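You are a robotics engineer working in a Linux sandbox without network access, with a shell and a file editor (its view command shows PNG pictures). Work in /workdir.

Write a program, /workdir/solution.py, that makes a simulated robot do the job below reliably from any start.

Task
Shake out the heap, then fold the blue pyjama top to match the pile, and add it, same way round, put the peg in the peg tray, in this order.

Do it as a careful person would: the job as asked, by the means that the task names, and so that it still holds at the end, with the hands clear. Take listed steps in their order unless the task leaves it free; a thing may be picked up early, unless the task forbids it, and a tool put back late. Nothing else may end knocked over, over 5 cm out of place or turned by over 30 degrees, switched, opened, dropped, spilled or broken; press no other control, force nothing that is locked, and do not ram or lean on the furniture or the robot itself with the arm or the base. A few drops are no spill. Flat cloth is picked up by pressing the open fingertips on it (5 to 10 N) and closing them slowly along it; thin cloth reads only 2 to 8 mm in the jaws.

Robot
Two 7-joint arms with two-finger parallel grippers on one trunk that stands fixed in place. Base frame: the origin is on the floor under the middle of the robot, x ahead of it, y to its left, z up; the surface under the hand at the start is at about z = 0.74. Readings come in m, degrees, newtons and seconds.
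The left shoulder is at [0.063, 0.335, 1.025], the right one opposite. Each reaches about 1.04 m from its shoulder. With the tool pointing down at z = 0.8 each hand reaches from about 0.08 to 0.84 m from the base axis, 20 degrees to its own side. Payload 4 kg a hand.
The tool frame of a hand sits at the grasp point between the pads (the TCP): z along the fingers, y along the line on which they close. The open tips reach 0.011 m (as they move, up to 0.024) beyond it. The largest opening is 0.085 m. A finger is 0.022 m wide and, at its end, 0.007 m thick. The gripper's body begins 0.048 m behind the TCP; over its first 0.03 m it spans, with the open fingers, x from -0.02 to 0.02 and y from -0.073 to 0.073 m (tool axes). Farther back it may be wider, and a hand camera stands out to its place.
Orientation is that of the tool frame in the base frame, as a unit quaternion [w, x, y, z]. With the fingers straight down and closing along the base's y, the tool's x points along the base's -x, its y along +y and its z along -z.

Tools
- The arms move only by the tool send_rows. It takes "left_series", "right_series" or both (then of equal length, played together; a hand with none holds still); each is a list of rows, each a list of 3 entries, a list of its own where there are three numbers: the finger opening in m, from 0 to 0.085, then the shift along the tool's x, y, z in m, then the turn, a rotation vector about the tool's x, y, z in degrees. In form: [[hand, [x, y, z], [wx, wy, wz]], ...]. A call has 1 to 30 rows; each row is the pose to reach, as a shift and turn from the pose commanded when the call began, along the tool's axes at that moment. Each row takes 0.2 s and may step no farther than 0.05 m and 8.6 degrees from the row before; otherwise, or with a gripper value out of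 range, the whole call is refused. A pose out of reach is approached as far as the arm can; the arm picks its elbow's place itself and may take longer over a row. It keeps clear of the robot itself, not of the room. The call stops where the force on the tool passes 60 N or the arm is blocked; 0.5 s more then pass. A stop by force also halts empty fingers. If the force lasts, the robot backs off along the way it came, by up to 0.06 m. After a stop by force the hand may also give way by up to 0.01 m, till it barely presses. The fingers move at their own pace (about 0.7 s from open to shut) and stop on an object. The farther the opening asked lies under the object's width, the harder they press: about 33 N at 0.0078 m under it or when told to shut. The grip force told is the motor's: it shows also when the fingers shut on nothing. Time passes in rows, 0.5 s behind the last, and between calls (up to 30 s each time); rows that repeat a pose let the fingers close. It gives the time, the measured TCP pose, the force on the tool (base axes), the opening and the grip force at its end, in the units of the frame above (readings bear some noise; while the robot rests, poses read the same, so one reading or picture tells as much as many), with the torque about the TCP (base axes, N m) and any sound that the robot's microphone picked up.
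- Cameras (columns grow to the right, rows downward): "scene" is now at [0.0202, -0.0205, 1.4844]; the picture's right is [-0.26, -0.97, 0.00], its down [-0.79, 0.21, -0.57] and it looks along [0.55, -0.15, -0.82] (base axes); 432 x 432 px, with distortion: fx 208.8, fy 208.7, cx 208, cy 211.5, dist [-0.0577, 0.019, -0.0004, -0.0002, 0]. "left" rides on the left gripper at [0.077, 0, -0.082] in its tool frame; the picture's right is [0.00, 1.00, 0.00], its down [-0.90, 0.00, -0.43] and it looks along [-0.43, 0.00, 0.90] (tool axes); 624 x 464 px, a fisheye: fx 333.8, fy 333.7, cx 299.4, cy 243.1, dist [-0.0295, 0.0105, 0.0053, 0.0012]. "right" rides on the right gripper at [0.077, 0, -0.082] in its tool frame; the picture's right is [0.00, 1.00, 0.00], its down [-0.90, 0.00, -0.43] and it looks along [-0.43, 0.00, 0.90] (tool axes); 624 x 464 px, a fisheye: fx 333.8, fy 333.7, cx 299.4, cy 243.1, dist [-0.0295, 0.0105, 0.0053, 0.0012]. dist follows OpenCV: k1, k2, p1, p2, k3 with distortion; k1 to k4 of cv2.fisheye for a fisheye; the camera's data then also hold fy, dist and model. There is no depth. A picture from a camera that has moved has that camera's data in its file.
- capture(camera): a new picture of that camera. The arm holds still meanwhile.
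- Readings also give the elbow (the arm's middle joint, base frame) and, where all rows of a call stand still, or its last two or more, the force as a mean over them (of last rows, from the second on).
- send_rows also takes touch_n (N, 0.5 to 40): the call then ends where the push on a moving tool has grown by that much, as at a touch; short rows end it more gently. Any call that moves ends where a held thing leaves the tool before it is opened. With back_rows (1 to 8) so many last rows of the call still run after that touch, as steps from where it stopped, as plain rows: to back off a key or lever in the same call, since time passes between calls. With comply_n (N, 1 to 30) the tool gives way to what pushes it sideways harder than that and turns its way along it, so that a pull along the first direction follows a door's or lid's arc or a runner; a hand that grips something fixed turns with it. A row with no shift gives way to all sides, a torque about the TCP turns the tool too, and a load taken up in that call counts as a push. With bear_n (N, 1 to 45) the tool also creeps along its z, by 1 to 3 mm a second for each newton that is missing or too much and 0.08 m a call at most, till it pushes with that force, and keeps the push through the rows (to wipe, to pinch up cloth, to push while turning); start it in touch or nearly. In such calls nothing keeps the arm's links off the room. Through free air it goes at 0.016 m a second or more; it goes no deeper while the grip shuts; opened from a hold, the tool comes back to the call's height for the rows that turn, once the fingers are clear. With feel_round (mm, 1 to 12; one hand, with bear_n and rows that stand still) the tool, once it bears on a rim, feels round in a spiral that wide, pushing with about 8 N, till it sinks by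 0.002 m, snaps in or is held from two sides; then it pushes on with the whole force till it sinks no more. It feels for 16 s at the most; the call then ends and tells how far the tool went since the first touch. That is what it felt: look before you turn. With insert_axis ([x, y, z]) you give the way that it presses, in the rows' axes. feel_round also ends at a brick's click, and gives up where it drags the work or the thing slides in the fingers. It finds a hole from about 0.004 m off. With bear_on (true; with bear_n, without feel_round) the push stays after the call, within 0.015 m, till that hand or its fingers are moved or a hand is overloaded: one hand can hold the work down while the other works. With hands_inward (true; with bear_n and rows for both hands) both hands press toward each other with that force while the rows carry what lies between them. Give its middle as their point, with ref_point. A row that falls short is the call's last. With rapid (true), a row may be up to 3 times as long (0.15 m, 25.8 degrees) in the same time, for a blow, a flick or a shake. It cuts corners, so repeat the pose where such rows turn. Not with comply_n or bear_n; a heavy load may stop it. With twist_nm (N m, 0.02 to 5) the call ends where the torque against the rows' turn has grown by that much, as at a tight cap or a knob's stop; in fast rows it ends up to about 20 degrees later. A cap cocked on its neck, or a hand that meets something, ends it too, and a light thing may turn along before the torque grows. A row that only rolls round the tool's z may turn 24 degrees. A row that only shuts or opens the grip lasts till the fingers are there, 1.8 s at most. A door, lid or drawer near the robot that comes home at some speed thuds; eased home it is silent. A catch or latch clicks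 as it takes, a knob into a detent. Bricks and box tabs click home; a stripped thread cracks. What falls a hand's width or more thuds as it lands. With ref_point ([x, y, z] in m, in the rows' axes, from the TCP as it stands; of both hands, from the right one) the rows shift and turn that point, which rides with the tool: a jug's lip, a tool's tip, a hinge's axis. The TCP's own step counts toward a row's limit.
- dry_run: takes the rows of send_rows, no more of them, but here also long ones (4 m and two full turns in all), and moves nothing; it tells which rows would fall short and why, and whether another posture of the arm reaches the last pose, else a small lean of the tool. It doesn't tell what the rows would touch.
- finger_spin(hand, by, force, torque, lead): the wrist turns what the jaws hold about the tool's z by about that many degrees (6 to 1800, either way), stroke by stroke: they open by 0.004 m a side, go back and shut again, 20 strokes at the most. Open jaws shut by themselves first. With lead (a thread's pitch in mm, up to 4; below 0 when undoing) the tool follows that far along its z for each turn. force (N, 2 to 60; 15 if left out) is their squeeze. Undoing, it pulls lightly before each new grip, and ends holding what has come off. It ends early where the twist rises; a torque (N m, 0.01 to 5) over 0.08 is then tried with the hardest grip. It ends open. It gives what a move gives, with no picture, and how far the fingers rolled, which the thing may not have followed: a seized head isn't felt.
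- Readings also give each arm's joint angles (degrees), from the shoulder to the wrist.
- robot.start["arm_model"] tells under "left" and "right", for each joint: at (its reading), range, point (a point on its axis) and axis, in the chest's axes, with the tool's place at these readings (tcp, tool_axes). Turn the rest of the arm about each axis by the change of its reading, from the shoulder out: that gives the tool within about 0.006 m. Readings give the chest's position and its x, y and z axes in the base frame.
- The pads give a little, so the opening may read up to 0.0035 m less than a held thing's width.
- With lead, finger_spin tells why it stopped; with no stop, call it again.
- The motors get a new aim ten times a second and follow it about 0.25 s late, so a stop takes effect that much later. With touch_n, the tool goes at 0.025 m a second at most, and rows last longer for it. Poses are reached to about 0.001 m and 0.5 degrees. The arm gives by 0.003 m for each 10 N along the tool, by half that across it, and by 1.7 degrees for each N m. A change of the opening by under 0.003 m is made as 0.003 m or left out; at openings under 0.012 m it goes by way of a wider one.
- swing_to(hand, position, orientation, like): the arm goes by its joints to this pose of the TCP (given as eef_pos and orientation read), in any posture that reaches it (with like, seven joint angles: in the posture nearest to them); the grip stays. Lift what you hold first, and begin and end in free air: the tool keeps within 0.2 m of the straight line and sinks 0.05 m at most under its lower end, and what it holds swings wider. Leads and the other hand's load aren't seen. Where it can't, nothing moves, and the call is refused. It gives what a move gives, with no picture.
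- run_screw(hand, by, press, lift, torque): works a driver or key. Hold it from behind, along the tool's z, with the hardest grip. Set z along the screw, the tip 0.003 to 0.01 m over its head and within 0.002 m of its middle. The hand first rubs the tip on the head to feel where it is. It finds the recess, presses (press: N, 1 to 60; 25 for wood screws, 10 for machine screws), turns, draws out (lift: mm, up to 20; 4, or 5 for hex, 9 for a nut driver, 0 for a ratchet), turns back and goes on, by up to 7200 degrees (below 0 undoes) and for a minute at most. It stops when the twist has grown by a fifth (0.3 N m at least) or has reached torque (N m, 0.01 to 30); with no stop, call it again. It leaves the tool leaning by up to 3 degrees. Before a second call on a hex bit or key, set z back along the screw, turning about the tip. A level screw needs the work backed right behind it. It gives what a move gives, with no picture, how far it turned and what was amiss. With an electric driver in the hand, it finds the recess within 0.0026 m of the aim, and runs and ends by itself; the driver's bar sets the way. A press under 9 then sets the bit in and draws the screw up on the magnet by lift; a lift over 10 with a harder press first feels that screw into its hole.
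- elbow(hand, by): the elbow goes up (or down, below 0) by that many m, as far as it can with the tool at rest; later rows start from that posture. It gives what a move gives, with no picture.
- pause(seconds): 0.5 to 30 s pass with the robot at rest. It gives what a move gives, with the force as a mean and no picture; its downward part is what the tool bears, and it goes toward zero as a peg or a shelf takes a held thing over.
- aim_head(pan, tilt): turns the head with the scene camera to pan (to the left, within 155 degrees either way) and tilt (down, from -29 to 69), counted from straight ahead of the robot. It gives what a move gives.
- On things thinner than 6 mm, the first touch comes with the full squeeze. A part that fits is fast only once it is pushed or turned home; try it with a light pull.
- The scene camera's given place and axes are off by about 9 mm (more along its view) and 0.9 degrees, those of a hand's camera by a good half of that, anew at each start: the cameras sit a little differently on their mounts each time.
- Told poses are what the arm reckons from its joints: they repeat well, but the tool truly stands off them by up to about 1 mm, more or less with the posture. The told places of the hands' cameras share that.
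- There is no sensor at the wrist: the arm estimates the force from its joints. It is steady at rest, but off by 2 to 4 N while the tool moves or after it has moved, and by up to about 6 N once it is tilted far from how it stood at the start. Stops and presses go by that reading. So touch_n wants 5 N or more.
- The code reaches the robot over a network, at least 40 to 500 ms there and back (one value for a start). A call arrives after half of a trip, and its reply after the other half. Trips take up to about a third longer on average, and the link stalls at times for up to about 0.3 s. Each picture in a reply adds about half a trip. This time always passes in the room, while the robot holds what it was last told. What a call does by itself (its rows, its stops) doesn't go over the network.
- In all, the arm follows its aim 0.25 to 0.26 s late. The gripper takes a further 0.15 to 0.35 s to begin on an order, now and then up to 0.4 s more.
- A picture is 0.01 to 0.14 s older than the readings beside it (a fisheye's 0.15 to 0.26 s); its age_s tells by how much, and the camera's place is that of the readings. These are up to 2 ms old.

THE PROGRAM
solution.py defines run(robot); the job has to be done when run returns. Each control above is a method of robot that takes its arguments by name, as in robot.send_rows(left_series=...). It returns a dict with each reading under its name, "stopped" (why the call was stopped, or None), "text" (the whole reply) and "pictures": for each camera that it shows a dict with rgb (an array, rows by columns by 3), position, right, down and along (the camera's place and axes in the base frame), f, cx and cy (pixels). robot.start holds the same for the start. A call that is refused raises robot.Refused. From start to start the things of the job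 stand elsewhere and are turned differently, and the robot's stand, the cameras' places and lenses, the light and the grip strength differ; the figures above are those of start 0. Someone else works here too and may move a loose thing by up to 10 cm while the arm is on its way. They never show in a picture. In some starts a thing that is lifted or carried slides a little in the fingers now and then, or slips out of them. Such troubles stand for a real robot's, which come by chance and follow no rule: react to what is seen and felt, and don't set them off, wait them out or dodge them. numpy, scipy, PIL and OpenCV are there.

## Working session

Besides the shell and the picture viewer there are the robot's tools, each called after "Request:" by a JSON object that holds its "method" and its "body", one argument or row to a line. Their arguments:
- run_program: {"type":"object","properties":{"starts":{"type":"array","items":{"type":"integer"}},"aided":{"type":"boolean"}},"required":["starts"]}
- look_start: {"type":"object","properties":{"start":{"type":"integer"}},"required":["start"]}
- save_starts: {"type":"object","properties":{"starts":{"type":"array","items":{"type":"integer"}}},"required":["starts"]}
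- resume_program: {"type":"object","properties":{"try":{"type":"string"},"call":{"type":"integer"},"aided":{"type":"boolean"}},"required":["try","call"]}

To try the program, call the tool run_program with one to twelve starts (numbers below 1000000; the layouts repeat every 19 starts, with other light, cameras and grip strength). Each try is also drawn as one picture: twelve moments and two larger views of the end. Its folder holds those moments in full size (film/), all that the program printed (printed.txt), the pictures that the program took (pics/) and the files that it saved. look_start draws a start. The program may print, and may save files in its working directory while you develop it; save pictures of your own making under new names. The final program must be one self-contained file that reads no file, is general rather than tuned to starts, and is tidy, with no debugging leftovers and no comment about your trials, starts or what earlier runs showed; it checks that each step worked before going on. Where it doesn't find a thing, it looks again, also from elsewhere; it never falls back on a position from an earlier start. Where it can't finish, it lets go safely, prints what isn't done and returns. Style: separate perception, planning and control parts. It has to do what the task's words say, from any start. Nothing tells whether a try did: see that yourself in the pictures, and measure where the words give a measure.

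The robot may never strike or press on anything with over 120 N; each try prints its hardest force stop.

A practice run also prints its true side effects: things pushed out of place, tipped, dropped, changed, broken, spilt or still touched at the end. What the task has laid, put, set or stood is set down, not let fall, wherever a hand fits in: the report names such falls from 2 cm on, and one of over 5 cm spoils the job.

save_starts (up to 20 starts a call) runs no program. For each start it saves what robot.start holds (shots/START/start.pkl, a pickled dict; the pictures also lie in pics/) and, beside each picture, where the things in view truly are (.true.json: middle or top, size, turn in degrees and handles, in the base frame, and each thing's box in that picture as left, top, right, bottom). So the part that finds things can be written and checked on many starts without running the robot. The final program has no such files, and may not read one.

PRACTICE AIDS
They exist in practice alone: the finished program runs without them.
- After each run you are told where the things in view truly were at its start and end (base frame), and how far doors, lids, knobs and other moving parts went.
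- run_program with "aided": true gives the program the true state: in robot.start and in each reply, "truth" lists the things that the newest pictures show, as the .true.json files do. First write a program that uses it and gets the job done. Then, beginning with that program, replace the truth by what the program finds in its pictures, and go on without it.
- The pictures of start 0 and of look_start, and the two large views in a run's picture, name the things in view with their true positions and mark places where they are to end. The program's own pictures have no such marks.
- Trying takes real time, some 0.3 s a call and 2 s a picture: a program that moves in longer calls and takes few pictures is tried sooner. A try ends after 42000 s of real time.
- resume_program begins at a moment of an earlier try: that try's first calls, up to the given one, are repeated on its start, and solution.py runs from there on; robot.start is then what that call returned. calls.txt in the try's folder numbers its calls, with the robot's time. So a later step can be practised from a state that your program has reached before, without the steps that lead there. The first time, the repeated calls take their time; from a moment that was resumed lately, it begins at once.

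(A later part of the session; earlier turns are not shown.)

```bash
cd /workdir && cat src/c_*.py
```

```text
# -------------------------------------------------------------------------------------- planning

# Where a hand's fingertips go: its pinch, then the points it carries to, with the turn about the vertical at each.
# The jaws close along heading closing, give or take play. A rigid load keeps the lean that it was taken with.
# Step by step along the way the fingers are tilted by the rotation vector tilt.
Way = namedtuple('Way', 'points turns closing play rigid tilt', defaults=[False, np.zeros(3)])
# The tool's poses for a way (first over the pinch, last over the end) and the posture to begin in.
Route = namedtuple('Route', 'poses posture')
# What the top is taken by, and the points of its outline there; for the hem and the shoulders, the left hand's first.
Hold = namedtuple('Hold', 'kind points')


def fingers_down(yaw, lean=0.0):
    """Tool rotation(s): the jaws close along heading yaw + 90 and lean about that line."""
    yaw, lean = np.broadcast_arrays(yaw, lean)
    return Rotation.from_euler('ZY', np.stack([yaw, 180 + lean], -1), degrees=True)


def camera_pose(xy, height, yaw, pitch=0.0):
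    """Tool pose that holds the hand camera over a point, with that point in the free part of the picture."""
    rotation = Rotation.from_euler('y', -pitch, degrees=True) * fingers_down(yaw, 11)
    return above(xy, height) - rotation.apply(CAMERA), rotation


class Arm:
    """Kinematic model of one arm; every method works on a batch of postures."""

    RADII = np.array([0.05] * 3 + [0.07] + [0.05] * 4 + [0.055] + [0.045] * 3 + [0.03] * 2 + [0.02, 0.03, 0.04])
    TIP_BALL = 14
    COMFORT = np.array([30, 30, 30, 12, 40, 14, 25])    # joint margins below which a posture costs
    REACH = 0.3, 0.675                                  # easy distances of the wrist from the shoulder

    def __init__(self, start, hand):
        model = start['arm_model'][hand]
        chest, axes = np.array(start['chest position']), np.array(start['chest axes']).T
        self.side = SIDE[hand]
        self.rest = np.array(model['at'])
        self.low, self.high = np.array(model['range']).T
        self.low[3], self.high[3], self.low[5] = 18, self.high[3] + 4, -5    # no straight elbow or wrist
        self.points = np.array(model['point']) @ axes.T + chest
        self.axes = np.array(model['axis']) @ axes.T
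        self.axes /= length(self.axes)[:, None]
        self.tcp = axes @ model['tcp'] + chest
        self.tool = axes @ np.array(model['tool_axes']).T
        self.shoulder = self.points[1]
        self.hand_length = length(self.tcp - self.points[5]) + TIP

    def forward(self, joints):
        """TCP, tool axes, joint places and joint axes."""
        turn, shift = np.tile(np.eye(3), (len(joints), 1, 1)), np.zeros((len(joints), 3))
        points, axes = [], []
        for angles, point, axis in zip(np.radians(joints - self.rest).T, self.points, self.axes):
            points.append(turn @ point + shift)
            axes.append(turn @ axis)
            turn = turn @ Rotation.from_rotvec(angles[:, None] * axis).as_matrix()
            shift = points[-1] - turn @ point
        return turn @ self.tcp + shift, turn @ self.tool, np.stack(points, 1), np.stack(axes, 1)

    def follow(self, joints, position, rotation, steps=2):
        """Postures that the arm takes when it goes to nearby poses with the least joint motion."""
        for _ in range(steps):
            tcp, tool, points, axes = self.forward(joints)
            error = np.hstack([position - tcp, 0.3 * (rotation * Rotation.from_matrix(tool).inv()).as_rotvec()])
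            rates = np.concatenate([np.cross(axes, tcp[:, None] - points), 0.3 * axes], 2)
            step = (rates @ np.linalg.solve(rates.transpose(0, 2, 1) @ rates + 2e-4 * np.eye(6), error[..., None]))[..., 0]
            joints = joints + np.degrees(step) / np.maximum(1, 2 * np.abs(step).max(1))[:, None]
        return joints

    def posture(self, position, rotation, swivel):
        """Elbow-up postures for poses, with the elbow swung outward by swivel degrees."""
        bearing = heading((position - self.shoulder).T)
        yaw = heading(rotation.apply([0, 1, 0]).T) - 90
        roll = -self.side * wrapped(yaw - bearing - 180)
        joints = np.tile([0.0, 30, 0, 85, 0, 65, 0], (len(position), 1))
        joints[:, 0], joints[:, 2], joints[:, 4] = -self.side * bearing - 0.9 * swivel, -1.1 * swivel, 0.6 * swivel
        joints[:, 6] = np.clip(roll - 0.3 * swivel, -160, 160)
        return self.follow(joints, position, rotation, 12)

    def balls(self, joints):
        """Middles of the balls (of RADII) that stand for the links, the gripper and its camera."""
        tcp, tool, points, _ = self.forward(joints)
        x, y, z = tool.transpose(2, 0, 1)
        shoulder, elbow, wrist = points[:, 1], points[:, 3], points[:, 5]
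        return np.stack([shoulder + (elbow - shoulder) * t for t in (0.4, 0.6, 0.8, 1)]
                        + [elbow + (wrist - elbow) * t for t in (0.2, 0.4, 0.6, 0.8, 1)]
                        + [tcp - z * back for back in (0.24, 0.17, 0.11)]
                        + [tcp - z * 0.06 + y * out for out in (-0.03, 0.03)]
                        + [tcp, tcp - z * 0.09 + x * 0.077, tcp - z * 0.17 + x * 0.05], 1)

    def within_reach(self, tip, rotation):
        """The rotations, leant to or from the shoulder as little as lets the fingertips reach a point."""
        leans = np.array(sorted(range(-39, 72, 3), key=abs))
        tilts = Rotation.from_rotvec(leans[:, None] * np.r_[unit(heading(tip - self.shoulder) - 90), 0], degrees=True)
        wrists = tip - self.hand_length * np.einsum('lij,nj->nli', tilts.as_matrix(), rotation.apply(UP))
        distances = length(wrists - self.shoulder)
        return tilts[np.abs(distances - distances.clip(*self.REACH)).argmin(1)] * rotation

    def vantage(self, xy, height, yaw=None, pitch=20):
        """A camera pose over a point, or as near to it as the arm easily reaches."""
        for share in np.arange(0, 0.8, 0.02):
            pose = camera_pose(xy + share * (self.shoulder[:2] - xy), height, 180 - 90 * self.side if yaw is None else yaw, pitch)
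            if length(pose[0] - pose[1].apply(UP) * (self.hand_length - TIP) - self.shoulder) < self.REACH[1]:
                break
        return pose


class Room:
    """What stands on the table, and the free lane in front of the robot in which the top is folded."""

    def __init__(self, edge, outlines, top, pile):
        self.edge, self.pile = edge, pile
        self.others = distance_to(outlines & (GRID_XY[..., 0] > edge + 0.03) & (top.distance > 0.06) & (pile.patch.distance > 0.08))
        xs, ys = edge + np.arange(0.03, 0.5, 0.02), np.arange(-0.1, 0.3, 0.01)
        self.lane = max(ys, key=lambda y: min(self.clearance([(x, y) for x in xs]).min(), 0.22) - 0.1 * abs(y - 0.03))
        self.hem_x = max(0.7, edge + 0.455)

    def clearance(self, xy):
        """Distance from the other things and from the board under the pile."""
        return np.minimum(sample(self.others, xy) + 0.01, sample(self.pile.patch.distance, xy) - 0.035)

    def support(self, xy):
        """Height of what cloth lies on at a point."""
        return self.pile.height if sample(self.pile.patch.distance, [xy])[0] < 0.012 else 0.0

    def spot(self, x, gap=0.0):
        """The point at x nearest to the lane round which hands that far apart come down freely."""
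        def cost(y):
            return abs(y - self.lane) + 5 * np.maximum(0, 0.04 - self.clearance([(x, y - gap / 2), (x, y + gap / 2)])).sum()

        return np.array([x, min(self.lane + np.arange(-0.1, 0.11, 0.01), key=cost)])

    def gaps(self, balls):
        """Free space round the balls of an arm; things of unknown height count as 0.1 tall."""
        heights = balls[..., 2] - TABLE_Z
        over_table = heights + (np.arange(len(Arm.RADII)) == Arm.TIP_BALL)
        return np.minimum.reduce([over_table, np.maximum(sample(self.others, balls[..., :2]) - 0.01, heights - 0.1),
                                  np.maximum(sample(self.pile.patch.distance, balls[..., :2]), heights - self.pile.height)]) - Arm.RADII


class Planner:
    """Chooses how the hands are held along their ways: clear of joint limits, the room and each other."""

    Option = namedtuple('Option', 'cost balls route')

    def __init__(self, arms, room):
        self.arms, self.room = arms, room

    def options(self, hand, way):
        """The cheapest routes for one hand."""
        arm = self.arms[hand]
        offsets = [yaw for yaw in range(0, 360, 30) if abs(wrapped(yaw, 180)) <= way.play]
        leans = [(0, 1)] + list(product((-36, -24, -12, 12, 24, 36), (1,) if way.rigid else (1, 0)))
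        offset, lean, kept, swivel = np.array([(o, *l, s) for o, l, s in product(offsets, leans, (0, 25, 50))], float).T
        points = [way.points[0] + 0.17 * UP, *way.points, way.points[-1] + 0.17 * UP]
        poses = []
        for index, (point, turn) in enumerate(zip(points, [0, *way.turns, way.turns[-1]])):
            tilt = Rotation.from_rotvec(way.tilt * np.clip((index - 1) / (len(way.points) - 1), 0, 1), degrees=True)
            rotation = tilt * fingers_down(way.closing - 90 + offset + turn, lean * kept if index > 1 else lean)
            if index in (0, len(points) - 1) or (index > 1 and not way.rigid):
                rotation = arm.within_reach(point, rotation)
            lowest_edge = 0.011 * np.abs(rotation.apply([1, 0, 0])[:, 2:])
            poses.append((point - TIP * rotation.apply(UP) + lowest_edge * UP, rotation))
        postures = joints = arm.posture(*poses[0], swivel)
        strain, balls = 0, []
        for (start, first), (end, last) in zip(poses, poses[1:]):
            for t in (0.3, 0.65, 1):
                position = start + (end - start) * t
                joints = arm.follow(joints, position, first * Rotation.from_rotvec((first.inv() * last).as_rotvec() * t))
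                balls.append(arm.balls(joints))
                margins = np.minimum(joints - arm.low, arm.high - joints)
                strain = np.maximum(strain, (np.maximum(0, 1 - margins / arm.COMFORT) ** 2).sum(1)
                                    + 300 * np.maximum(0, length(balls[-1][:, arm.TIP_BALL] - position) - 0.002))
        balls = np.stack(balls, 1).astype(np.float32)
        costs = (strain + np.maximum(0, 0.6 - self.room.gaps(balls).min((1, 2)) / 0.025) ** 2 + (lean / 45) ** 2 + swivel / 400
                 + (wrapped(offset, 180) / max(way.play, 1)) ** 2 * (0.5 if way.play < 90 else 0.1))
        return [self.Option(costs[i], balls[i], Route([(p[i], r[int(i)]) for p, r in poses], postures[i]))
                for i in np.argsort(costs)[:48]]

    def cheapest(self, ways):
        """Cost and routes for the ways of one hand or of both."""
        options = {hand: self.options(hand, way) for hand, way in ways.items()}
        best, routes = np.inf, None
        for choice in sorted(product(*options.values()), key=lambda choice: sum(option.cost for option in choice)):
            cost = sum(option.cost for option in choice)
            if cost > best:
                break
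            if len(choice) == 2:
                gap = (length(choice[0].balls[:, :, None] - choice[1].balls[:, None]) - Arm.RADII[:, None] - Arm.RADII).min()
                cost += 1.5 * max(0, 1 - gap / 0.05) ** 2
            if cost < best:
                best, routes = cost, {hand: option.route for hand, option in zip(options, choice)}
        return best, routes

    def routes(self, alternatives, limit=6):
        """Routes per hand for the cheapest of some sets of ways."""
        cost, routes = min(map(self.cheapest, alternatives), key=lambda plan: plan[0], default=(np.inf, None))
        if cost > limit:
            raise Failed('the arms cannot reach there')
        return routes


def ready_to_fold(room, lie, least_fit):
    """The top's frame if it lies flat on its front in the lane, collar toward the robot; else None."""
    body, fit = fit_body(lie.top, lie.frame)
    placed = abs(wrapped(body.angle - 180)) < 20 and length(body.origin - (room.hem_x, room.lane)) < 0.09
    return body if placed and fit > least_fit and not lie.top.shows_print() else None


def open_edges(lie):
    """The holds by an edge of the top whose both ends lie open, the most promising first.

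    An edge that hung free lies flat, so each of them opens the next: a side, the shoulders, the hem.
    """
    if lie.top.area < 0.07:
        return []
    sides = (1, -1) if lie.top.shows_print() else (-1, 1)    # of the left and the right hand, to lay the top on its front
    (hems, hem_gaps), (shoulders, shoulder_gaps), (cuffs, cuff_gaps) = (
        zip(*(lie.corner(name, side) for side in sides)) for name in ('hem', 'shoulder', 'cuff'))
    hem_open = (max(hem_gaps) < 0.035 and length(hems[0] - hems[1]) > 0.268
                and min(lie.shows('hem', side, 0.02) for side in sides) > 0.6)
    by_hem = [Hold('hem', hems)] if hem_open else []
    by_shoulders = [Hold('shoulders', shoulders)] if max(shoulder_gaps) < 0.075 and length(shoulders[0] - shoulders[1]) > 0.2 else []
    by_side = [Hold('side', (hems[i], cuffs[i])) for i in np.argsort(np.add(hem_gaps, cuff_gaps))
               if hem_gaps[i] < 0.04 and cuff_gaps[i] < 0.07 and lie.shows('side', sides[i], 0.02) > 0.6]
    if hem_open and abs(turn_to_face(hems)) > 125:
        return by_side + [Hold('hem', hems[::-1])] + by_shoulders
    return by_hem + (by_shoulders + by_side if max(shoulder_gaps) < 0.03 else by_side + by_shoulders)


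def turn_to_face(points):
    """The turn that brings the first of two points to the left of the second."""
    return wrapped(90 - heading(points[0] - points[1]))


def possible_holds(lie, done):
    """The holds to shake the top out by, best first; done lists the kinds that were used before."""
    top = lie.top
    repeated = [kind for kind in done[-1:] if kind == 'side' or done[-2:] == [kind] * 2]
    holds = [hold for hold in open_edges(lie) if hold.kind not in repeated] if 'tip' in done[-8:] else []
    ends = top.outline[top.outline[:, 0].argmin()], max(outer_tips(top), key=lambda tip: tip[0])
    if done[-1:] == ['tip']:
        return holds + [Hold('ends', ends)] * bool(length(ends[0] - ends[1]) > 0.36) + [Hold('tip', ends[1:]), Hold('tip', ends[:1])]
    return holds + [Hold('tip', [tip]) for tip in outer_tips(top)]


def pair_ways(grips, closing, play, stations):
    """Ways for two hands that hold cloth between them; a station is (middle, turn, gap, height)."""
    across = heading(grips['left'] - grips['right'])
    return {hand: Way([grips[hand]] + [above(middle + SIDE[hand] * gap / 2 * unit(across + turn), height)
                                       for middle, turn, gap, height in stations],
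                      [0] + [station[1] for station in stations], closing, play) for hand in HANDS}


def raising(grips, goal, gap):
    """Three stations that lift the cloth clear to a goal, where the hands are side by side."""
    middle, line = (grips['left'] + grips['right'])[:2] / 2, grips['left'] - grips['right']
    turn = turn_to_face([grips[hand] for hand in HANDS])
    return [(0.9 * middle + 0.1 * goal, 0.1 * turn, min(gap, length(line)), 0.19),
            (0.45 * middle + 0.55 * goal, 0.55 * turn, gap, 0.38), (goal, turn, gap, 0.5)]


def grip_at(room, xy, height):
    return above(xy, room.support(xy) + height)


def ways_by_one_tip(room, top, hold):
    """Lift the top by a tip and drag it out toward the robot."""
    grip = top.inside(hold.points[0], 0.045)
    hang = room.spot(room.edge + 0.28)
    points = [grip_at(room, grip, 0.012), above(0.7 * grip + 0.3 * hang, 0.27), above(hang, 0.57)]
    points += [above(room.spot(room.edge + x), height) for x, height in ((0.56, 0.46), (0.4, 0.25), (0.08, 0.015))]
    return [{hand: Way(points, [0] * len(points), heading(grip - hold.points[0]), 90)} for hand in HANDS]


def ways_by_two_points(room, top, hold):
    """Lift the top by two points, stretch it and lay it out toward the robot."""
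    orders = [order for order in (hold.points, hold.points[::-1]) if abs(turn_to_face(order)) < 125]
    alternatives = []
    for order in orders[:1 if hold.kind == 'shoulders' else 2]:
        grips = {hand: grip_at(room, top.inside(point, 0.045), 0.008) for hand, point in zip(HANDS, order)}
        line = grips['left'] - grips['right']
        widest = 0.48 if hold.kind == 'ends' else min(length(line) + 0.07, 0.48)
        aside = (0, 0.02 * (1 if order is hold.points else -1) * (hold.kind == 'side'))    # the collar lies beyond the cuff
        stations = raising(grips, room.spot(room.edge + 0.3), min(length(line), 0.4) - 0.015)
        hang, turn = stations[-1][:2]
        stations += [(hang, turn, widest, 0.5), (room.spot(room.edge + 0.55) + aside, turn, widest, 0.39),
                     (room.spot(room.edge + 0.37) + aside, turn, widest, 0.23), (room.spot(room.edge + 0.1, widest) + aside, turn, widest, 0.013)]
        alternatives.append(pair_ways(grips, heading(line) + 90, 90, stations))
    return alternatives


def ways_by_hem(room, top, hold):
    """Lift the top by its hem and lay it down away from the robot."""
    grips = {hand: grip_at(room, top.inside(point, 0.05), 0.005) for hand, point in zip(HANDS, hold.points)}
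    line = grips['left'] - grips['right']
    gap = max(length(line), 0.255) + 0.004
    stations = raising(grips, np.array([room.hem_x - 0.42, room.lane]), gap)
    stations += [(np.array([room.hem_x - back, room.lane]), stations[-1][1], gap, height)
                 for back, height in ((0.45, 0.44), (0.27, 0.31), (0.0, 0.012))]
    return [pair_ways(grips, heading(line) + 90, 60, stations)]


def plan_shake(planner, lie, done):
    """The best hold that the arms can reach, with their routes."""
    holds = possible_holds(lie, done)
    for limit, hold in product((2.5, 6), holds):
        ways = {'tip': ways_by_one_tip, 'hem': ways_by_hem}.get(hold.kind, ways_by_two_points)
        with suppress(Failed):
            return hold.kind, planner.routes(ways(planner.room, lie.top, hold), limit)
    raise Failed('the arms cannot reach the top')


def arc(start, direction, travel, first, last):
    """Points of a fold from a pinch at height first to a release at height last."""
    return [above(start + unit(direction) * travel * (1 - np.cos(t * np.pi)) / 2,
                  first + (last - first) * t + 0.4 * travel * np.sin(t * np.pi)) for t in (0, 0.25, 0.5, 0.75, 1)]


def ways_to_fold_side(top, body, side, half, opening):
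    """Fold a side and its sleeve in, at half the packet's width; at the hem a little more, where the flap springs back."""
    uw = body.local(top.points) * (1, side)
    outermost = uw[np.argmax(np.where(uw[:, 0] > 0.26, uw @ (0.3, 1), -1))]
    sleeve = uw[length(uw - outermost) < 0.03, 0].mean().clip(0.29, 0.35)
    inward = body.angle - 90 * side
    ways = []
    for u, line, release in ((0.022, half - 0.005, 0.012), (sleeve, half, 0.018)):
        w = (side * top.span(body, 0, u)).max() - 0.021
        travel = 2 * (w - opening / 2 - line)    # closing the jaws draws the cloth in by half their opening
        if travel < 0.02:
            raise Failed('the top is too narrow to fold')
        ways.append(Way(arc(body.world((u, side * w)), inward, travel, 0.004, release), [0] * 5, inward, 30))
    return [dict(zip(HANDS, order)) for order in (ways, ways[::-1])]


def end_grips(top, frame, inward, sideways):
    """Places (u, w) near both corners of the end from which u runs, by the hand that is nearer."""
    start = frame.local(top.outline)[:, 0].min()
    across = top.span(frame, 0, start + 0.035) + (sideways, -sideways)
    hands = HANDS if abs(wrapped(frame.angle)) > 90 else HANDS[::-1]
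    return {hand: np.array([top.span(frame, 1, w)[0] + inward, w]) for hand, w in zip(hands, across)}


def ways_to_fold_in_half(top, strip, opening):
    """Bring the hem up to the collar."""
    collar = strip.local(top.outline)[:, 0].max()
    return [{hand: Way(arc(strip.world(grip), strip.angle, collar - 0.008 - opening / 2 - grip[0], 0.008, 0.025), [0] * 5, strip.angle, 30)
             for hand, grip in end_grips(top, strip, 0.021, 0.024).items()}]


def ways_to_pile(room, top, packet, size, aim):
    """Lift the packet by its fold, set its collar on the pile and lay the rest down front up, at aim in the pile's frame."""
    pile = room.pile
    grips = {hand: grip_at(room, packet.world(grip), 0.015) for hand, grip in end_grips(top, packet, 0.012, 0.028).items()}
    middle, gap = (grips['left'] + grips['right'])[:2] / 2, length(grips['left'] - grips['right'])
    turn, hang, ahead = wrapped(pile.frame.angle - packet.angle, 180), size[0] - 0.032, unit(packet.angle)
    end = size[0] / 2 - hang
    stations = [(middle + 0.05 * ahead, 0, gap, room.support(middle) + 0.12), (middle + 0.12 * ahead, 0, gap, pile.height + hang + 0.04)]
    stations += [(pile.frame.world(aim + (u, 0)), turn, gap, pile.height + height) for u, height in
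                 ((0.13, hang + 0.04), (0.11, hang - 0.005), (0.02, 0.62 * hang), (end + 0.03, 0.05), (end, 0.018))]
    return [pair_ways(grips, packet.angle, 30, stations)]


def ways_for_peg(peg, tray):
    """Take the peg across its middle and bring it low over the tray's rim, to lie along the tray."""
    start, goal = peg.rectangle()[0], tray.rectangle()[0]
    points = [above(start.origin, 0.003), above(start.origin, 0.075), above(goal.origin, 0.075), above(goal.origin, 0.003)]
    turn = wrapped(goal.angle - start.angle, 180)
    return [{hand: Way(points, [0, 0, by, by], start.angle + 90, 0, rigid=True)}
            for hand in HANDS for by in (turn, turn - np.copysign(180, turn))]
```

```bash
cd /workdir && cat src/d_*.py src/e_*.py
```

```text
# --------------------------------------------------------------------------------------- control

class Hands:
    """Moves the hands through poses of the base frame and takes their cameras' pictures."""

    def __init__(self, robot):
        self.robot, self.reading = robot, robot.start
        self.arms = {hand: Arm(robot.start, hand) for hand in HANDS}
        self.aim = {hand: self.measured(hand) for hand in HANDS}
        self.opening = {hand: min(self.width(hand), OPEN) for hand in HANDS}
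        self.mount_error = {hand: np.zeros(6) for hand in HANDS}

    def call(self, tool, **arguments):
        try:
            reply = getattr(self.robot, tool)(**arguments)
        except self.robot.Refused as refusal:
            raise Failed(f'{tool} was refused: {refusal}') from None
        self.reading = {**self.reading, **reply}
        return reply

    def measured(self, hand):
        return (np.array(self.reading[hand + '_eef_pos']),
                Rotation.from_quat(np.roll(self.reading[hand + '_orientation'], -1)))

    def fingertips(self, hand):
        position, rotation = self.measured(hand)
        return position + TIP * rotation.apply(UP)

    def width(self, hand):
        return self.reading[hand + '_gripper_width']

    def holds(self, hand):
        return self.opening[hand] == 0 and self.width(hand) > 0.0008

    def is_at(self, hand, pose, near=0.003, turned=1.0):
        position, rotation = self.measured(hand)
        return length(position - pose[0]) < near and np.degrees((rotation.inv() * pose[1]).magnitude()) < turned

    def picture(self, hand):
        camera = dict(self.call('capture', camera=hand)['pictures'][hand])
        camera['position'] = np.array(camera['position'])
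        camera['axes'] = np.array([camera[name] for name in ('right', 'down', 'along')])
        camera['clear'] = clear_pixels(camera, *self.measured(hand), self.width(hand))
        return remounted(camera, self.mount_error[hand])

    def swing(self, hand, pose, posture=None):
        """Take an empty hand through free air to a pose."""
        position, rotation = pose
        if posture is None:
            if self.is_at(hand, pose):
                return
            posture = self.arms[hand].posture(position[None], Rotation.concatenate([rotation]), np.array([10.0]))[0]
        self.call('swing_to', hand=hand, position=position.tolist(),
                  orientation=np.roll(rotation.as_quat(), 1).tolist(), like=posture.tolist())
        self.aim[hand] = self.measured(hand)
        if not self.is_at(hand, pose, 0.01, 3):
            raise Failed(f'the {hand} arm was stopped on its way')

    def rest_pose(self, hand):
        return self.arms[hand].vantage(np.array([0.42, 0.4 * SIDE[hand]]), 0.5, pitch=10)

    def go(self, goals):
        """Swing the hands to (pose, posture) goals; a hand without one rests at its side. If one is in the way, it gives room."""
        rests = [(hand, (self.rest_pose(hand), None)) for hand in HANDS]
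        idle = [rest for rest in rests if rest[0] not in goals]
        busy = sorted(goals.items(), key=lambda goal: -goal[1][0][0][0])
        orders = [idle + busy, busy[::-1] + idle, rests + busy, rests[::-1] + busy[::-1]]
        for order in orders:
            try:
                for hand, goal in order:
                    self.swing(hand, *goal)
                return
            except Failed:
                if order is orders[-1]:
                    raise

    def look_from(self, hand, pose):
        self.go({hand: (pose, None)})
        self.set_opening({hand: OPEN})
        return self.picture(hand)

    def send(self, rows, **options):
        """Play rows of (position, rotation, opening) per hand. Returns whether they ran to their end."""
        for first in range(0, len(next(iter(rows.values()))), 30):
            parts = {hand: series[first:first + 30] for hand, series in rows.items()}
            arguments = {}
            for hand, part in parts.items():
                origin, back = self.aim[hand][0], self.aim[hand][1].inv()
                arguments[hand + '_series'] = [
                    [float(opening), back.apply(position - origin).tolist(), (back * rotation).as_rotvec(degrees=True).tolist()]
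                    for position, rotation, opening in part]
            stopped = self.call('send_rows', **arguments, **options)['stopped']
            arrived = not stopped
            for hand, part in parts.items():
                position, rotation, self.opening[hand] = part[-1]
                if 'bear_n' in options and not stopped:
                    push = rotation.apply(UP)
                    self.aim[hand] = position + push * ((self.measured(hand)[0] - position) @ push + 0.002), rotation
                else:
                    arrived &= self.is_at(hand, part[-1], 0.025, 12)
                    self.aim[hand] = (position, rotation) if self.is_at(hand, part[-1]) and not stopped else self.measured(hand)
            if not arrived:
                return False
        return True

    def move(self, poses, step=0.045, opening=None, **options):
        """Take hands together in straight lines through their lists of poses."""
        rows = {hand: [] for hand in poses}
        last = {hand: self.aim[hand] for hand in poses}
        for goals in zip(*poses.values()):
            legs = {hand: (goal[0] - last[hand][0], (last[hand][1].inv() * goal[1]).as_rotvec())
                    for hand, goal in zip(poses, goals)}
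            count = max(int(max(length(shift) / step, np.degrees(length(turn)) / 8)) + 1 for shift, turn in legs.values())
            for hand, (shift, turn) in legs.items():
                rows[hand] += [(last[hand][0] + shift * t, last[hand][1] * Rotation.from_rotvec(turn * t),
                                self.opening[hand] if opening is None else opening) for t in np.arange(1, count + 1) / count]
            last = dict(zip(poses, goals))
        return self.send(rows, **options)

    def shift(self, shifts, **options):
        return self.move({hand: [(self.aim[hand][0] + by, self.aim[hand][1])] for hand, by in shifts.items()}, **options)

    def set_opening(self, openings):
        rows = {hand: [(*self.aim[hand], opening)] for hand, opening in openings.items() if abs(opening - self.opening[hand]) > 0.002}
        if rows:
            self.send(rows)

    def reach(self, routes, opening):
        self.set_opening(dict.fromkeys(routes, opening))
        self.go({hand: (route.poses[0], route.posture) for hand, route in routes.items()})

    def pinch(self, routes, opening):
        """Press the open fingertips on the cloth and close them slowly along it."""
        self.reach(routes, opening)
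        empty = list(routes)
        for opening in (opening, opening + 0.008, opening + 0.016):
            if not (self.move({hand: [routes[hand].poses[1]] for hand in empty}, step=0.03, opening=opening)
                    and self.send({hand: [(*self.aim[hand], opening * share) for share in (1, 1, 0.5, 0)] for hand in empty}, bear_n=7)):
                raise Failed('a hand was stopped on its way down to the cloth')
            empty = [hand for hand in empty if not 0.0016 < self.width(hand) < 0.022]
            if not empty:
                return
            self.shift(dict.fromkeys(empty, 0.025 * UP))
            self.set_opening(dict.fromkeys(empty, opening + 0.008))
        raise Failed('the fingers got no hold on the cloth')

    def carry(self, routes, first, last=-1, step=0.045):
        """Follow a part of the routes with a load."""
        arrived = self.move({hand: route.poses[first:last] for hand, route in routes.items()}, step)
        self.check_hold(routes)
        if not arrived:
            raise Failed('the hands were stopped with their load')

    def lift(self, routes, step=0.045):
        """Begin to carry; if the cloth slips from a hand, put it back."""
        try:
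            self.carry(routes, 2, 3, step)
        except Failed:
            self.move({hand: [(route.poses[1][0] + 0.01 * UP, route.poses[1][1])] for hand, route in routes.items()}, step)
            raise

    def check_hold(self, hands):
        for hand in hands:
            if not self.holds(hand):
                raise Failed(f'the {hand} hand lost its hold')

    def shake(self, hands, stroke):
        self.send({hand: [(self.aim[hand][0] + np.multiply(stroke, out), self.aim[hand][1], 0) for out in (1, 1, 0, 0) * 2]
                   for hand in hands}, rapid=True)
        self.check_hold(hands)

    def stretch(self, routes, index):
        """Part the hands toward a pose of their routes till the cloth is taut. Gives routes that keep that gap."""
        self.move({hand: [route.poses[index]] for hand, route in routes.items()}, step=0.005, touch_n=5)
        self.check_hold(routes)
        return {hand: route._replace(poses=[(position + self.aim[hand][0] - route.poses[index][0], rotation)
                                            for position, rotation in route.poses]) for hand, route in routes.items()}

    def release(self, routes, opening=0.032, drift=(0, 0, 0)):
        """Open, drifting along the cloth if asked, and withdraw upward."""
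        self.shift(dict.fromkeys(routes, np.array(drift)), opening=opening)
        self.move({hand: [(self.aim[hand][0] + drift + 0.03 * UP, self.aim[hand][1]), route.poses[-1]] for hand, route in routes.items()})

    def raise_hand(self, hand, height):
        """Bring the fingertips straight up to a height, if they are lower."""
        rise = TABLE_Z + height - self.fingertips(hand)[2]
        if rise > 0.005:
            self.shift({hand: rise * UP})

    def lower_to(self, hand, tip):
        """Bring the fingertips to a point, with the fingers as upright as they reach."""
        rotation = fingers_down([heading(self.aim[hand][1].apply([0, 1, 0])) - 90])
        rotation = self.arms[hand].within_reach(tip, rotation)[0]
        return tip - TIP * rotation.apply(UP), rotation


# ------------------------------------------------------------------------------------------ task

SHAKES, FOLDS = 30, 5    # how often these are tried at most


class Job:
    """The steps of the job; each looks at what it did before the next begins."""

    VIEWPOINTS = np.array([(0.45, 0.1), (0.45, -0.35), (0.45, 0.4), (0.45, -0.6), (0.7, 0.2), (0.7, -0.4), (0.3, -0.1)])

    def __init__(self, robot):
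        self.hands = Hands(robot)
        self.room = self.planner = None

    def find(self, name, near, altitude=0.58, height=None):
        """The patch of a thing: looked for round a point first, then all over the table."""
        found = None
        for xy in (np.asarray(near), *self.VIEWPOINTS):
            for _ in range(3):
                hand = 'left' if xy[1] > (-0.08 if name == 'top' else 0.08) else 'right'
                camera = self.hands.look_from(hand, self.hands.arms[hand].vantage(xy + (0, 0.02 * SIDE[hand]), altitude))
                patch = View(camera, height or LOOKS[name].height).find(name)
                if not patch:
                    break
                found = patch if not found or patch.whole or patch.area > found.area else found
                if patch.whole and length(patch.middle - xy) < 0.3 * altitude:
                    return patch
                xy = patch.better_viewpoint()
            if found:
                return found
            altitude = 0.58
        raise Failed(f'the {name} is nowhere to be seen')

    def calibrate(self, hand, name, xy, others):
        """Learn how a hand's camera sits from views of a thing and from other poses. Gives the corrected pictures."""
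        arm = self.hands.arms[hand]
        xy = xy + 0.04 * unit(heading(arm.shoulder[:2] - xy))
        poses = others + [camera_pose(xy, 0.45, 180 + arm.side * turn) for turn in (70, -110)]
        cameras = [self.hands.look_from(hand, pose) for pose in poses]
        self.hands.mount_error[hand] = mount_error(cameras, name)
        return [remounted(camera, self.hands.mount_error[hand]) for camera in cameras]

    def survey(self):
        """Calibrate both hand cameras and map the table."""
        left, right = (self.hands.arms[hand] for hand in HANDS)
        xy = self.find('pile', self.VIEWPOINTS[1]).middle
        cameras = self.calibrate('right', 'pile', xy, [right.vantage(xy + (dx, 0), 0.45, pitch=5) for dx in (-0.07, 0.12)])
        piles = [View(camera, LOOKS['pile'].height).find('pile') for camera in cameras]
        if not all(piles):
            raise Failed('the pile does not show from all sides')
        pile = read_pile(self.find('pile', piles[-1].middle, 0.45, outline_height(*piles[:2])))
        xy = self.find('top', self.VIEWPOINTS[0]).middle
        cameras = self.calibrate('left', 'top', xy, [left.vantage(xy + (0.14, 0.12), 0.55), left.vantage(xy - (0.14, 0), 0.45, pitch=0)])
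        edge = np.vstack([View(camera, 0).table_edge() for camera in cameras])
        if not len(edge):
            raise Failed("the table's edge does not show")
        self.room = Room(np.median(edge[:, 0]), View(cameras[0], 0).sharp_outlines(), self.find('top', xy), pile)
        self.planner = Planner(self.hands.arms, self.room)

    def look(self):
        return self.find('top', (self.room.hem_x - 0.22, self.room.lane))

    def look_at_pile(self):
        pile = self.room.pile
        self.room.pile = read_pile(self.find('pile', pile.frame.origin, 0.45, pile.patch.view.height))

    def let_go(self):
        """Lay down the cloth that the hands hold, over the lane, and lift them clear."""
        hands = self.hands
        holding = [hand for hand in HANDS if hands.holds(hand)]
        empty = [hand for hand in HANDS if hand not in holding]
        hands.set_opening({hand: 0.04 for hand in empty if hands.opening[hand] < 0.03})
        for hand in empty:
            hands.raise_hand(hand, 0.17)
        tips = {hand: hands.fingertips(hand) for hand in holding}
        if any(tip[2] - TABLE_Z > self.room.support(tip[:2]) + 0.04 for tip in tips.values()):
            middle = np.mean(list(tips.values()), 0)
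            for hand in empty:
                hands.shift({hand: (0, 0.15 * SIDE[hand], 0)})
                with suppress(Failed):
                    hands.swing(hand, hands.rest_pose(hand))
            stations = (above(self.room.spot(self.room.edge + 0.35), max(middle[2] - TABLE_Z, 0.3)),
                        above(self.room.spot(self.room.edge + 0.15), 0.03))
            hands.move({hand: [hands.lower_to(hand, station + (tip - middle) * (0.6, 0.6, 0)) for station in stations]
                        for hand, tip in tips.items()})
        hands.set_opening(dict.fromkeys(holding, 0.04))
        for hand in holding:
            hands.raise_hand(hand, 0.17)

    def shake_out(self, kind, routes):
        """Lift the top, shake it and lay it down again."""
        hands = self.hands
        hands.pinch(routes, 0.03 if kind == 'hem' else 0.033)
        hanging = 4 if kind == 'tip' else 5
        hands.lift(routes)
        hands.carry(routes, 3, hanging)
        if kind not in ('tip', 'hem'):
            routes = hands.stretch(routes, hanging)
            hanging += 1
        hands.shake(routes, (0.05, 0, -0.03) if kind == 'hem' else (0, 0, -0.1))
        hands.carry(routes, hanging)
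        hands.release(routes)

    def spread_out(self, done):
        """Shake the top out till it lies flat on its front, collar toward the robot. Gives its patch and frame."""
        for attempt in range(SHAKES):
            try:
                lie = Lie(self.look())
                body = done and ready_to_fold(self.room, lie, 0.6 if attempt < 12 else 0.35)
                if body:
                    return lie.top, body
                kind, routes = plan_shake(self.planner, lie, done)
                done.append(kind)
                self.shake_out(kind, routes)
            except Failed:
                self.let_go()
        raise Failed('the top never lay flat')

    def fold(self, top, body):
        """Fold the sides in and the hem up. Gives the packet's patch and the heading of its collar."""
        half = self.room.pile.size[1] / 2
        for side in (1, -1):
            routes = self.planner.routes(ways_to_fold_side(top, body, side, half, 0.03))
            self.hands.pinch(routes, 0.03)
            self.hands.carry(routes, 2, step=0.025)
            self.hands.release(routes, 0.026, np.r_[-0.008 * side * body.axes[1], 0])
            top = self.look()
            if side == 1:
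                body = fit_body(top, body, side)[0]
            edges = [(side * top.span(body, 0, u)).max() for u in np.linspace(0.04, 0.36, 9)]
            if max(edges) > half + 0.022 or min(edges) < half - 0.03:
                raise Failed('a side did not fold in straight')
        routes = self.planner.routes(ways_to_fold_in_half(top, top.rectangle(body.angle)[0], 0.032))
        self.hands.pinch(routes, 0.032)
        self.hands.carry(routes, 2, step=0.035)
        self.hands.release(routes)
        top = self.find('top', body.world((0.33, 0)), 0.5, 0.015)
        if not is_neat(top, body.angle, self.room.pile):
            raise Failed('the packet is not neat')
        return top, body.angle

    def add_to_pile(self, top, collar):
        """Lay the packet on the pile, and lay it anew while it is not square on it."""
        aim = np.zeros(2)
        for _ in range(3):
            routes = self.planner.routes(ways_to_pile(self.room, top, *top.rectangle(collar), aim))
            self.hands.pinch(routes, 0.04)
            self.hands.carry(routes, 2, 5)
            self.hands.carry(routes, 5, step=0.03)
            self.hands.release(routes)
            pile = self.room.pile
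            top = self.find('top', pile.frame.origin, 0.45, pile.height + 0.015)
            collar = pile.frame.angle
            if not (is_neat(top, collar, pile) and top.shows_print()):
                raise Failed('the packet came undone on the pile')
            edges = pile.frame.local(top.outline)
            edges = np.array([edges.min(0) + pile.size / 2, edges.max(0) - pile.size / 2])
            if np.abs(edges).max() < 0.019:
                return
            aim = aim - 0.7 * edges.mean(0).clip(-0.03, 0.03)
        raise Failed('the packet does not lie square on the pile')

    def fold_and_pile(self):
        self.survey()
        shakes = []
        for attempts_left in range(FOLDS - 1, -1, -1):
            flat = self.spread_out(shakes)
            try:
                packet = self.fold(*flat)
                self.look_at_pile()
                return self.add_to_pile(*packet)
            except Failed:
                if not attempts_left:
                    raise
                self.let_go()

    def move_peg(self, peg, tray):
        """Take the peg and set it down in the tray, looking last thing before each descent."""
        hands = self.hands
        routes = self.planner.routes(ways_for_peg(peg, tray))
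        (hand, route), = routes.items()
        over, grip, lifted, brought, floor, _ = route.poses
        hands.reach(routes, 0.05)
        if not View(hands.picture(hand), peg.view.height).still_shows('peg', peg):
            raise Failed('the peg has been moved')
        hands.move({hand: [(grip[0] + 0.025 * UP, grip[1])]})
        hands.move({hand: [grip]}, step=0.005, touch_n=8)
        if not hands.is_at(hand, grip, 0.006, 3):
            raise Failed('the fingers met something over the peg')
        hands.set_opening({hand: 0})
        try:
            if not 0.008 < hands.width(hand) < 0.028:
                raise Failed('the fingers missed the peg')
            hands.carry(routes, 2, 4, step=0.03)
            if not View(hands.picture(hand), tray.view.height).still_shows('tray', tray):
                raise Failed('the tray has been moved')
            if not self.set_down(hand, floor):
                raise Failed('the peg met something over the tray')
        except Failed:
            if hands.holds(hand):
                hands.raise_hand(hand, 0.075)
                hands.move({hand: [lifted]}, step=0.03)
                self.set_down(hand, grip)
            raise
        hands.release(routes, 0.036)

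    def set_down(self, hand, pose):
        """Lower the peg till it rests. Returns whether it got down to the table or to a thin floor on it."""
        self.hands.move({hand: [(pose[0] + 0.04 * UP, pose[1])]}, step=0.02)
        for _ in range(2):
            self.hands.move({hand: [pose]}, step=0.005, touch_n=6)
            if self.hands.is_at(hand, pose, 0.009, 3):
                return True
        return False

    def put_peg_away(self):
        peg, tray, problem = (self.VIEWPOINTS[1],) * 2 + (None,)
        for _ in range(8):
            patches = self.find('tray', tray, 0.4), self.find('peg', peg, 0.4)
            tray, peg = (patch.middle for patch in patches)
            if (sample(patches[0].distance, patches[1].outline) < 0).all():
                return
            try:
                self.move_peg(*patches[::-1])
                peg = tray
            except Failed as failure:
                problem = failure
                self.hands.set_opening({hand: 0.036 for hand in HANDS if self.hands.opening[hand] == 0})
                self.let_go()
        raise Failed(f'the peg is not in the tray: {problem}')


def run(robot):
    job = Job(robot)
    steps = [('shaking out the top, folding it and adding it to the pile', job.fold_and_pile),
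             ('putting the peg in its tray', job.put_peg_away)]
    try:
        while steps:
            steps[0][1]()
            steps.pop(0)
    except Failed as failure:
        print(f'Not done: {"; ".join(name for name, _ in steps)} ({failure}).')
    with suppress(Failed):
        job.let_go()
        job.hands.go({})
```

```bash
cd /workdir && cat src/devlog.py src/devtail.py src/exp1.py; cat mkexp.py; cat looks.py big2.py ev.sh; ls runs/019_start1 runs/020_start1 start0/pics pics shots/0 shots/0/* | head -120
```

```text
# ======== development only ========
import time, json, pickle, traceback
LOG = open('log.txt', 'w')
np.set_printoptions(precision=3, suppress=True, linewidth=200, legacy='1.25')
def log(*a): print(*a, file=LOG, flush=True)
DEV = dict(calls=0, truth={}, n=0)
def _brief(r):
    out = ['t=%.1f' % r['time_s']]
    for h in HANDS:
        out.append('%s p%s f%s w%.4f q%s' % (h[0].upper(), np.round(r[h+'_eef_pos'], 3).tolist(), r[h+'_contact_force'], r[h+'_gripper_width'], np.round(r[h+'_joint angles']).astype(int).tolist()))
    out += [l for l in r['text'].split('\n') if not l.startswith(('time_s', 'left_', 'right_', 'chest', 'head pan')) and 'allow a turn' not in l]
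    if r['stopped']: out.append('STOPPED')
    return ' | '.join(out).replace(', ', ',')
_call = Hands.call
def _logged(self, tool, **kw):
    t = time.time()
    try: r = _call(self, tool, **kw)
    except Failed as e: log('REFUSED', tool, kw.get('hand'), kw.get('position'), e); raise
    DEV['calls'] += 1
    if tool == 'capture':
        DEV['truth'] = {x['name']: x for x in r.get('truth') or [] if 'centre' in x}
        log('#%d cap %s' % (DEV['calls'], kw['camera']), json.dumps({k: v for k, v in DEV['truth'].get('blue pyjama top', {}).items() if k in ('top_z', 'own_corners', 'lies_open', 'neck')}))
    else:
        name = tool if tool != 'send_rows' else 'rows%d' % len(kw.get('left_series', kw.get('right_series'))) + ''.join(' ' + k for k in kw if 'series' not in k)
        log('#%d %s %.0fs' % (DEV['calls'], name, time.time() - t), _brief(r))
    return r
Hands.call = _logged

_finit = Failed.__init__
def _failed(self, *a):
    log('FAILED:', *a); Exception.__init__(self, *a)
Failed.__init__ = _failed
_cheapest = Planner.cheapest
def _cheap(self, ways):
    c, r = _cheapest(self, ways)
    log('   plan', list(ways), 'cost %.2f' % c)
    return c, r
Planner.cheapest = _cheap
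def _px(xy): return tuple(int(round(v)) for v in ((CORNER - np.asarray(xy)[:2]) / CELL)[::-1])
def _save():
    if DEV.get('img') is not None: cv2.imwrite(DEV['imgname'], DEV['img'][..., ::-1])
_find = Job.find
def _found(self, name, *a, **k):
    p = _find(self, name, *a, **k)
    DEV['n'] += 1
    img = p.view.rgb.copy(); img[~p.view.seen] //= 3
    DEV['img'], DEV['imgname'], DEV['patch'] = img, 'look_%02d_%s.jpg' % (DEV['n'], name), p
    cv2.putText(img, '%d #%d %s' % (DEV['n'], DEV['calls'], name), (5, 20), 0, 0.6, (255, 255, 0), 2)
    pickle.dump(p.view.camera, open('look_%02d_%s.pkl' % (DEV['n'], name), 'wb'))
    fr, size = p.rectangle()
    log('LOOK', DEV['n'], name, 'mid', p.middle, 'area %.4f' % p.area, 'whole', p.whole, 'rect', size, '%.1f' % fr.angle, 'print', p.shows_print() if name == 'top' else '')
    _save()
    return p
Job.find = _found
_pinch = Hands.pinch
def _pinched(self, routes, opening):
    img = DEV['img']
    for h, r in routes.items():
        col = (255, 0, 0) if h == 'left' else (0, 255, 0)
        pts = [p + TIP * q.apply(UP) for p, q in r.poses[1:-1]]
        cv2.circle(img, _px(pts[0]), 5, col, 2)
        for a, b in zip(pts, pts[1:]): cv2.line(img, _px(a), _px(b), col, 1)
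        log('   route', h, [np.round(p, 3).tolist() for p in pts], 'tilts', [int(np.degrees(np.arccos(-q.apply(UP)[2].clip(-1, 1)))) for p, q in r.poses])
    _save()
    return _pinch(self, routes, opening)
Hands.pinch = _pinched
def _traced(cls, name):
    f = getattr(cls, name)
    def g(self, *a, **k):
        label = a[0] if name == 'shake_out' else name
        log('=== %s (after call %d, t=%.0f)' % (label, DEV['calls'], self.hands.reading['time_s']))
        if DEV.get('img') is not None and name not in ('let_go',):
            cv2.putText(DEV['img'], label, (5, 45), 0, 0.6, (255, 255, 0), 2); _save()
        return f(self, *a, **k)
    setattr(cls, name, g)
for _n in ('survey', 'let_go', 'shake_out', 'fold', 'add_to_pile', 'move_peg'): _traced(Job, _n)
_survey = Job.survey
def _surveyed(self):
    _survey(self)
    r = self.room
    log('ROOM edge %.3f lane %.3f hem_x %.3f pile' % (r.edge, r.lane, r.hem_x), r.pile.frame.origin, '%.1f' % r.pile.frame.angle, r.pile.size, '%.3f' % r.pile.height, 'err', self.hands.mount_error)
    pickle.dump(dict(mount=self.hands.mount_error, edge=r.edge, others=r.others, lane=r.lane, hem_x=r.hem_x, pilecam=r.pile.patch.view.camera, pileh=r.pile.patch.view.height, start={k: self.hands.robot.start[k] for k in ('arm_model', 'chest position', 'chest axes')}), open('room.pkl', 'wb'))
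Job.survey = _surveyed
_fit_body = fit_body
def fit_body(top, guess, folded=0):
    fr, fit = _fit_body(top, guess, folded)
    log('   fit', fr.origin, '%.1f' % fr.angle, 'fit %.2f' % fit)
    return fr, fit
_linit = Lie.__init__
def _lie(self, top):
    _linit(self, top)
    if top.area > 0.07 and DEV.get('img') is not None:
        for line, side in product(CUT.values(), (1, -1)):
            for p in self.frame.world(spaced(line, 0.012) * (1, side)): cv2.circle(DEV['img'], _px(p), 1, (90, 0, 90), -1)
        _save()
Lie.__init__ = _lie
SHAKES = 9
FOLDS = 1

_run = run
def run(robot):
    try: _run(robot)
    except BaseException as e: log(traceback.format_exc()); print('CRASH', repr(e)[:200])

def side_ways(top, body, side, half, opening, tilt, taper=0.012, heights=(0.012, 0.016), along=0):
    uw = body.local(top.points) * (1, side)
    outermost = uw[np.argmax(np.where(uw[:, 0] > 0.26, uw @ (0.3, 1), -1))]
    sleeve = uw[length(uw - outermost) < 0.03, 0].mean().clip(0.29, 0.35)
    inward = body.angle - 90 * side
    ways = []
    for u, line, release in ((0.022, half - taper, heights[0]), (sleeve, half, heights[1])):
        w = (side * top.span(body, 0, u)).max() - 0.021
        travel = 2 * (w - opening / 2 - line)
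        ways.append(Way(arc(body.world((u, side * w)), inward, travel, 0.004, release), [0] * 5, inward + along, 30, tilt=tilt * np.r_[unit(inward + 90), 0]))
    return [dict(zip(HANDS, order)) for order in (ways, ways[::-1])]

def slide_off(hands, routes, opening, drift):
    rows = {h: [(hands.aim[h][0] + drift * t, hands.aim[h][1], opening) for t in (0, 0, 0, 0.25, 0.5, 0.75, 1)] for h in routes}
    hands.send(rows)
    hands.move({h: [(hands.aim[h][0] + 0.03 * UP + drift * 0.3, hands.aim[h][1]), r.poses[-1]] for h, r in routes.items()})

def run(robot):
    job = resumed(robot); hands = job.hands
    top = job.look(); body = fit_body(top, Lie(top).frame)[0]
    half = job.room.pile.size[1] / 2
    for side, tilt in ((1, 0), (-1, 30)):
        routes = job.planner.routes(side_ways(top, body, side, half, 0.03, tilt))
        hands.pinch(routes, 0.03)
        hands.carry(routes, 2, step=0.025)
        slide_off(hands, routes, 0.016, np.r_[-0.04 * side * body.axes[1], 0])
        top = job.look()
        if side == 1: body = fit_body(top, body, side)[0]
    top = job.find('top', body.world((0.2, 0)), 0.42)
"""mkexp.py RUN -> src/exproom.py : lets a resumed run skip the survey"""
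import sys, pickle, glob, numpy as np, sv, base64, zlib
r = pickle.load(open(glob.glob('runs/' + sys.argv[1] + '*/room.pkl')[0], 'rb'))
blob = dict(mount={h: v.tolist() for h, v in r['mount'].items()}, edge=float(r['edge']), lane=float(r['lane']), hem_x=float(r['hem_x']), pileh=float(r['pileh']), start=r['start'], others=np.argwhere(r['others'] == 0).astype(np.int16).tolist())
pile = sv.read_pile(sv.View(r['pilecam'], r['pileh']).find('pile'))
blob['pile'] = (pile.frame.origin.tolist(), float(pile.frame.angle), pile.size.tolist(), float(pile.height), pile.patch.outline.round(4).tolist())
open('src/exproom.py', 'w').write('''
import base64, zlib, types
BLOB = pickle.loads(zlib.decompress(base64.b64decode(%r)))
def resumed(robot):
    robot.start.update(BLOB['start'])
    job = Job(robot); job.hands.mount_error = {h: np.array(v) for h, v in BLOB['mount'].items()}
    room = job.room = Room.__new__(Room); room.edge, room.lane, room.hem_x = BLOB['edge'], BLOB['lane'], BLOB['hem_x']
    m = np.zeros(GRID, bool); m[tuple(np.array(BLOB['others']).T)] = True; room.others = distance_to(m)
    o, a, size, h, line = BLOB['pile']
    view = types.SimpleNamespace(seen=np.ones(GRID, bool), height=BLOB['pileh'])
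    room.pile = Pile(Frame(*o, a), np.array(size), h, Patch(view, np.array([_px(p) for p in line], np.int32)[:, None]))
    job.planner = Planner(job.hands.arms, room)
    return job
''' % base64.b64encode(zlib.compress(pickle.dumps(blob))).decode())
"""looks.py RUNDIR... [first last]: contact sheet of annotated looks -> view/a.png"""
import sys, glob, cv2, numpy as np
dirs = [a for a in sys.argv[1:] if not a.lstrip('-').isdigit()]
nums = [int(a) for a in sys.argv[1:] if a.lstrip('-').isdigit()]
ims = []
for d in dirs:
    for dd in sorted(glob.glob('runs/' + d + '*')):
        fs = sorted(glob.glob(dd + '/look_*.jpg'), key=lambda f: int(f.split('look_')[1].split('_')[0]))
        if nums:
            fs = fs[nums[0]:] if nums[0] < 0 else [f for f in fs if nums[0] <= int(f.split('look_')[1].split('_')[0]) <= nums[-1]]
        else:
            fs = [f for f in fs if 'top' in f][2:]
        for f in fs:
            im = cv2.imread(f)
            head = im[:52, :260].copy()
            im = im[70:470, 130:660].copy()
            m = (head[..., 1] > 200) & (head[..., 2] > 200) & (head[..., 0] < 90)
            im[:52, :260][m] = (0, 0, 255)
            cv2.putText(im, dd[5:], (5, 390), 0, 0.6, (0, 0, 255), 2)
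            ims.append(im)
cols = 4 if len(ims) > 6 else 3 if len(ims) > 2 else len(ims)
while len(ims) % cols: ims.append(ims[0] * 0)
sheet = np.vstack([np.hstack(ims[i:i + cols]) for i in range(0, len(ims), cols)])
s = min(1, 1600 / sheet.shape[1])
cv2.imwrite('view/a.png', cv2.resize(sheet, None, fx=s, fy=s, interpolation=cv2.INTER_AREA))
print(len(ims), sheet.shape)
"""big2.py RUN:n[:h] ...: enlarged looks -> view/a.png"""
import sys, glob, cv2, numpy as np, pickle, sv
from big import fine, truth_of
ims = []
for a in sys.argv[1:]:
    run, n, *h = a.split(':'); n = int(n); h = float(h[0]) if h else 0.006
    d = glob.glob('runs/' + run)[0]
    cam = pickle.load(open(glob.glob(d + '/look_%02d_*.pkl' % n)[0], 'rb'))
    p = sv.View(cam, h).find('top'); mid = (p.outline.min(0) + p.outline.max(0)) / 2
    cell = 0.001 if p.area > 0.045 else 0.0006
    im = np.ascontiguousarray(fine(cam, mid, cell, h=h)[..., ::-1]); im = np.clip((im.astype(float) - 40) * 1.35, 0, 255).astype(np.uint8)
    t = truth_of(d, n)
    if t:
        for c, name in zip(t['own_corners'] + [t['neck']], ['H', 'H', 's', 's', 'n']):
            q = tuple(int(v) for v in (260 - (np.array(c[:2]) - mid) / cell)[::-1]); cv2.circle(im, q, 3, (0, 0, 255), -1); cv2.putText(im, '%s%d' % (name, round((c[2] - 0.74) * 1000)), (q[0] + 4, q[1] - 4), 0, 0.45, (0, 0, 200), 1)
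    cv2.putText(im, a, (5, 20), 0, 0.7, (0, 0, 255), 2); ims.append(im)
while len(ims) % 3 and len(ims) > 3: ims.append(ims[0] * 0)
cv2.imwrite('view/a.png', np.vstack([np.hstack(ims[i:i + 3]) for i in range(0, len(ims), 3)]))
#!/bin/bash
# ev.sh RUNPREFIX : events of the logs
for d in /workdir/runs/$1*; do echo "--- $d"; grep -E '^(===|FAILED|LOOK|ROOM|REFUSED|Traceback|   fit|   plan|[A-Za-z]*Error)|STOPPED' $d/log.txt | grep -vE '^LOOK [0-9]+ pile' | cut -c1-${2:-170}; done
shots/0/start.pkl

pics:

runs/019_start1:
calls.txt
film.png
log.txt
look_01_pile.jpg
look_01_pile.pkl
look_02_pile.jpg
look_02_pile.pkl
look_03_top.jpg
look_03_top.pkl
look_04_top.jpg
look_04_top.pkl
look_05_top.jpg
look_05_top.pkl
look_06_top.jpg
look_06_top.pkl
look_07_top.jpg
look_07_top.pkl
look_08_top.jpg
look_08_top.pkl
look_09_top.jpg
look_09_top.pkl
look_10_top.jpg
look_10_top.pkl
look_11_top.jpg
look_11_top.pkl
look_12_top.jpg
look_12_top.pkl
look_13_top.jpg
look_13_top.pkl
look_14_top.jpg
look_14_top.pkl
look_15_pile.jpg
look_15_pile.pkl
look_16_top.jpg
look_16_top.pkl
look_17_tray.jpg
look_17_tray.pkl
look_18_peg.jpg
look_18_peg.pkl
look_19_tray.jpg
look_19_tray.pkl
look_20_peg.jpg
look_20_peg.pkl
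printed.txt
room.pkl
solution.py

runs/020_start1:
calls.txt
film.png
log.txt
look_01_top.jpg
look_01_top.pkl
look_02_top.jpg
look_02_top.pkl
look_03_top.jpg
look_03_top.pkl
look_04_top.jpg
look_04_top.pkl
printed.txt
solution.py

shots/0:
pics
start.pkl

shots/0/pics:
000_left.json
000_left.png
000_left.true.json
000_right.json
000_right.png
000_right.true.json
000_scene.json
000_scene.png
000_scene.true.json

start0/pics:
000_left.json
000_left.png
000_right.json
000_right.png
000_scene.json
000_scene.png
```

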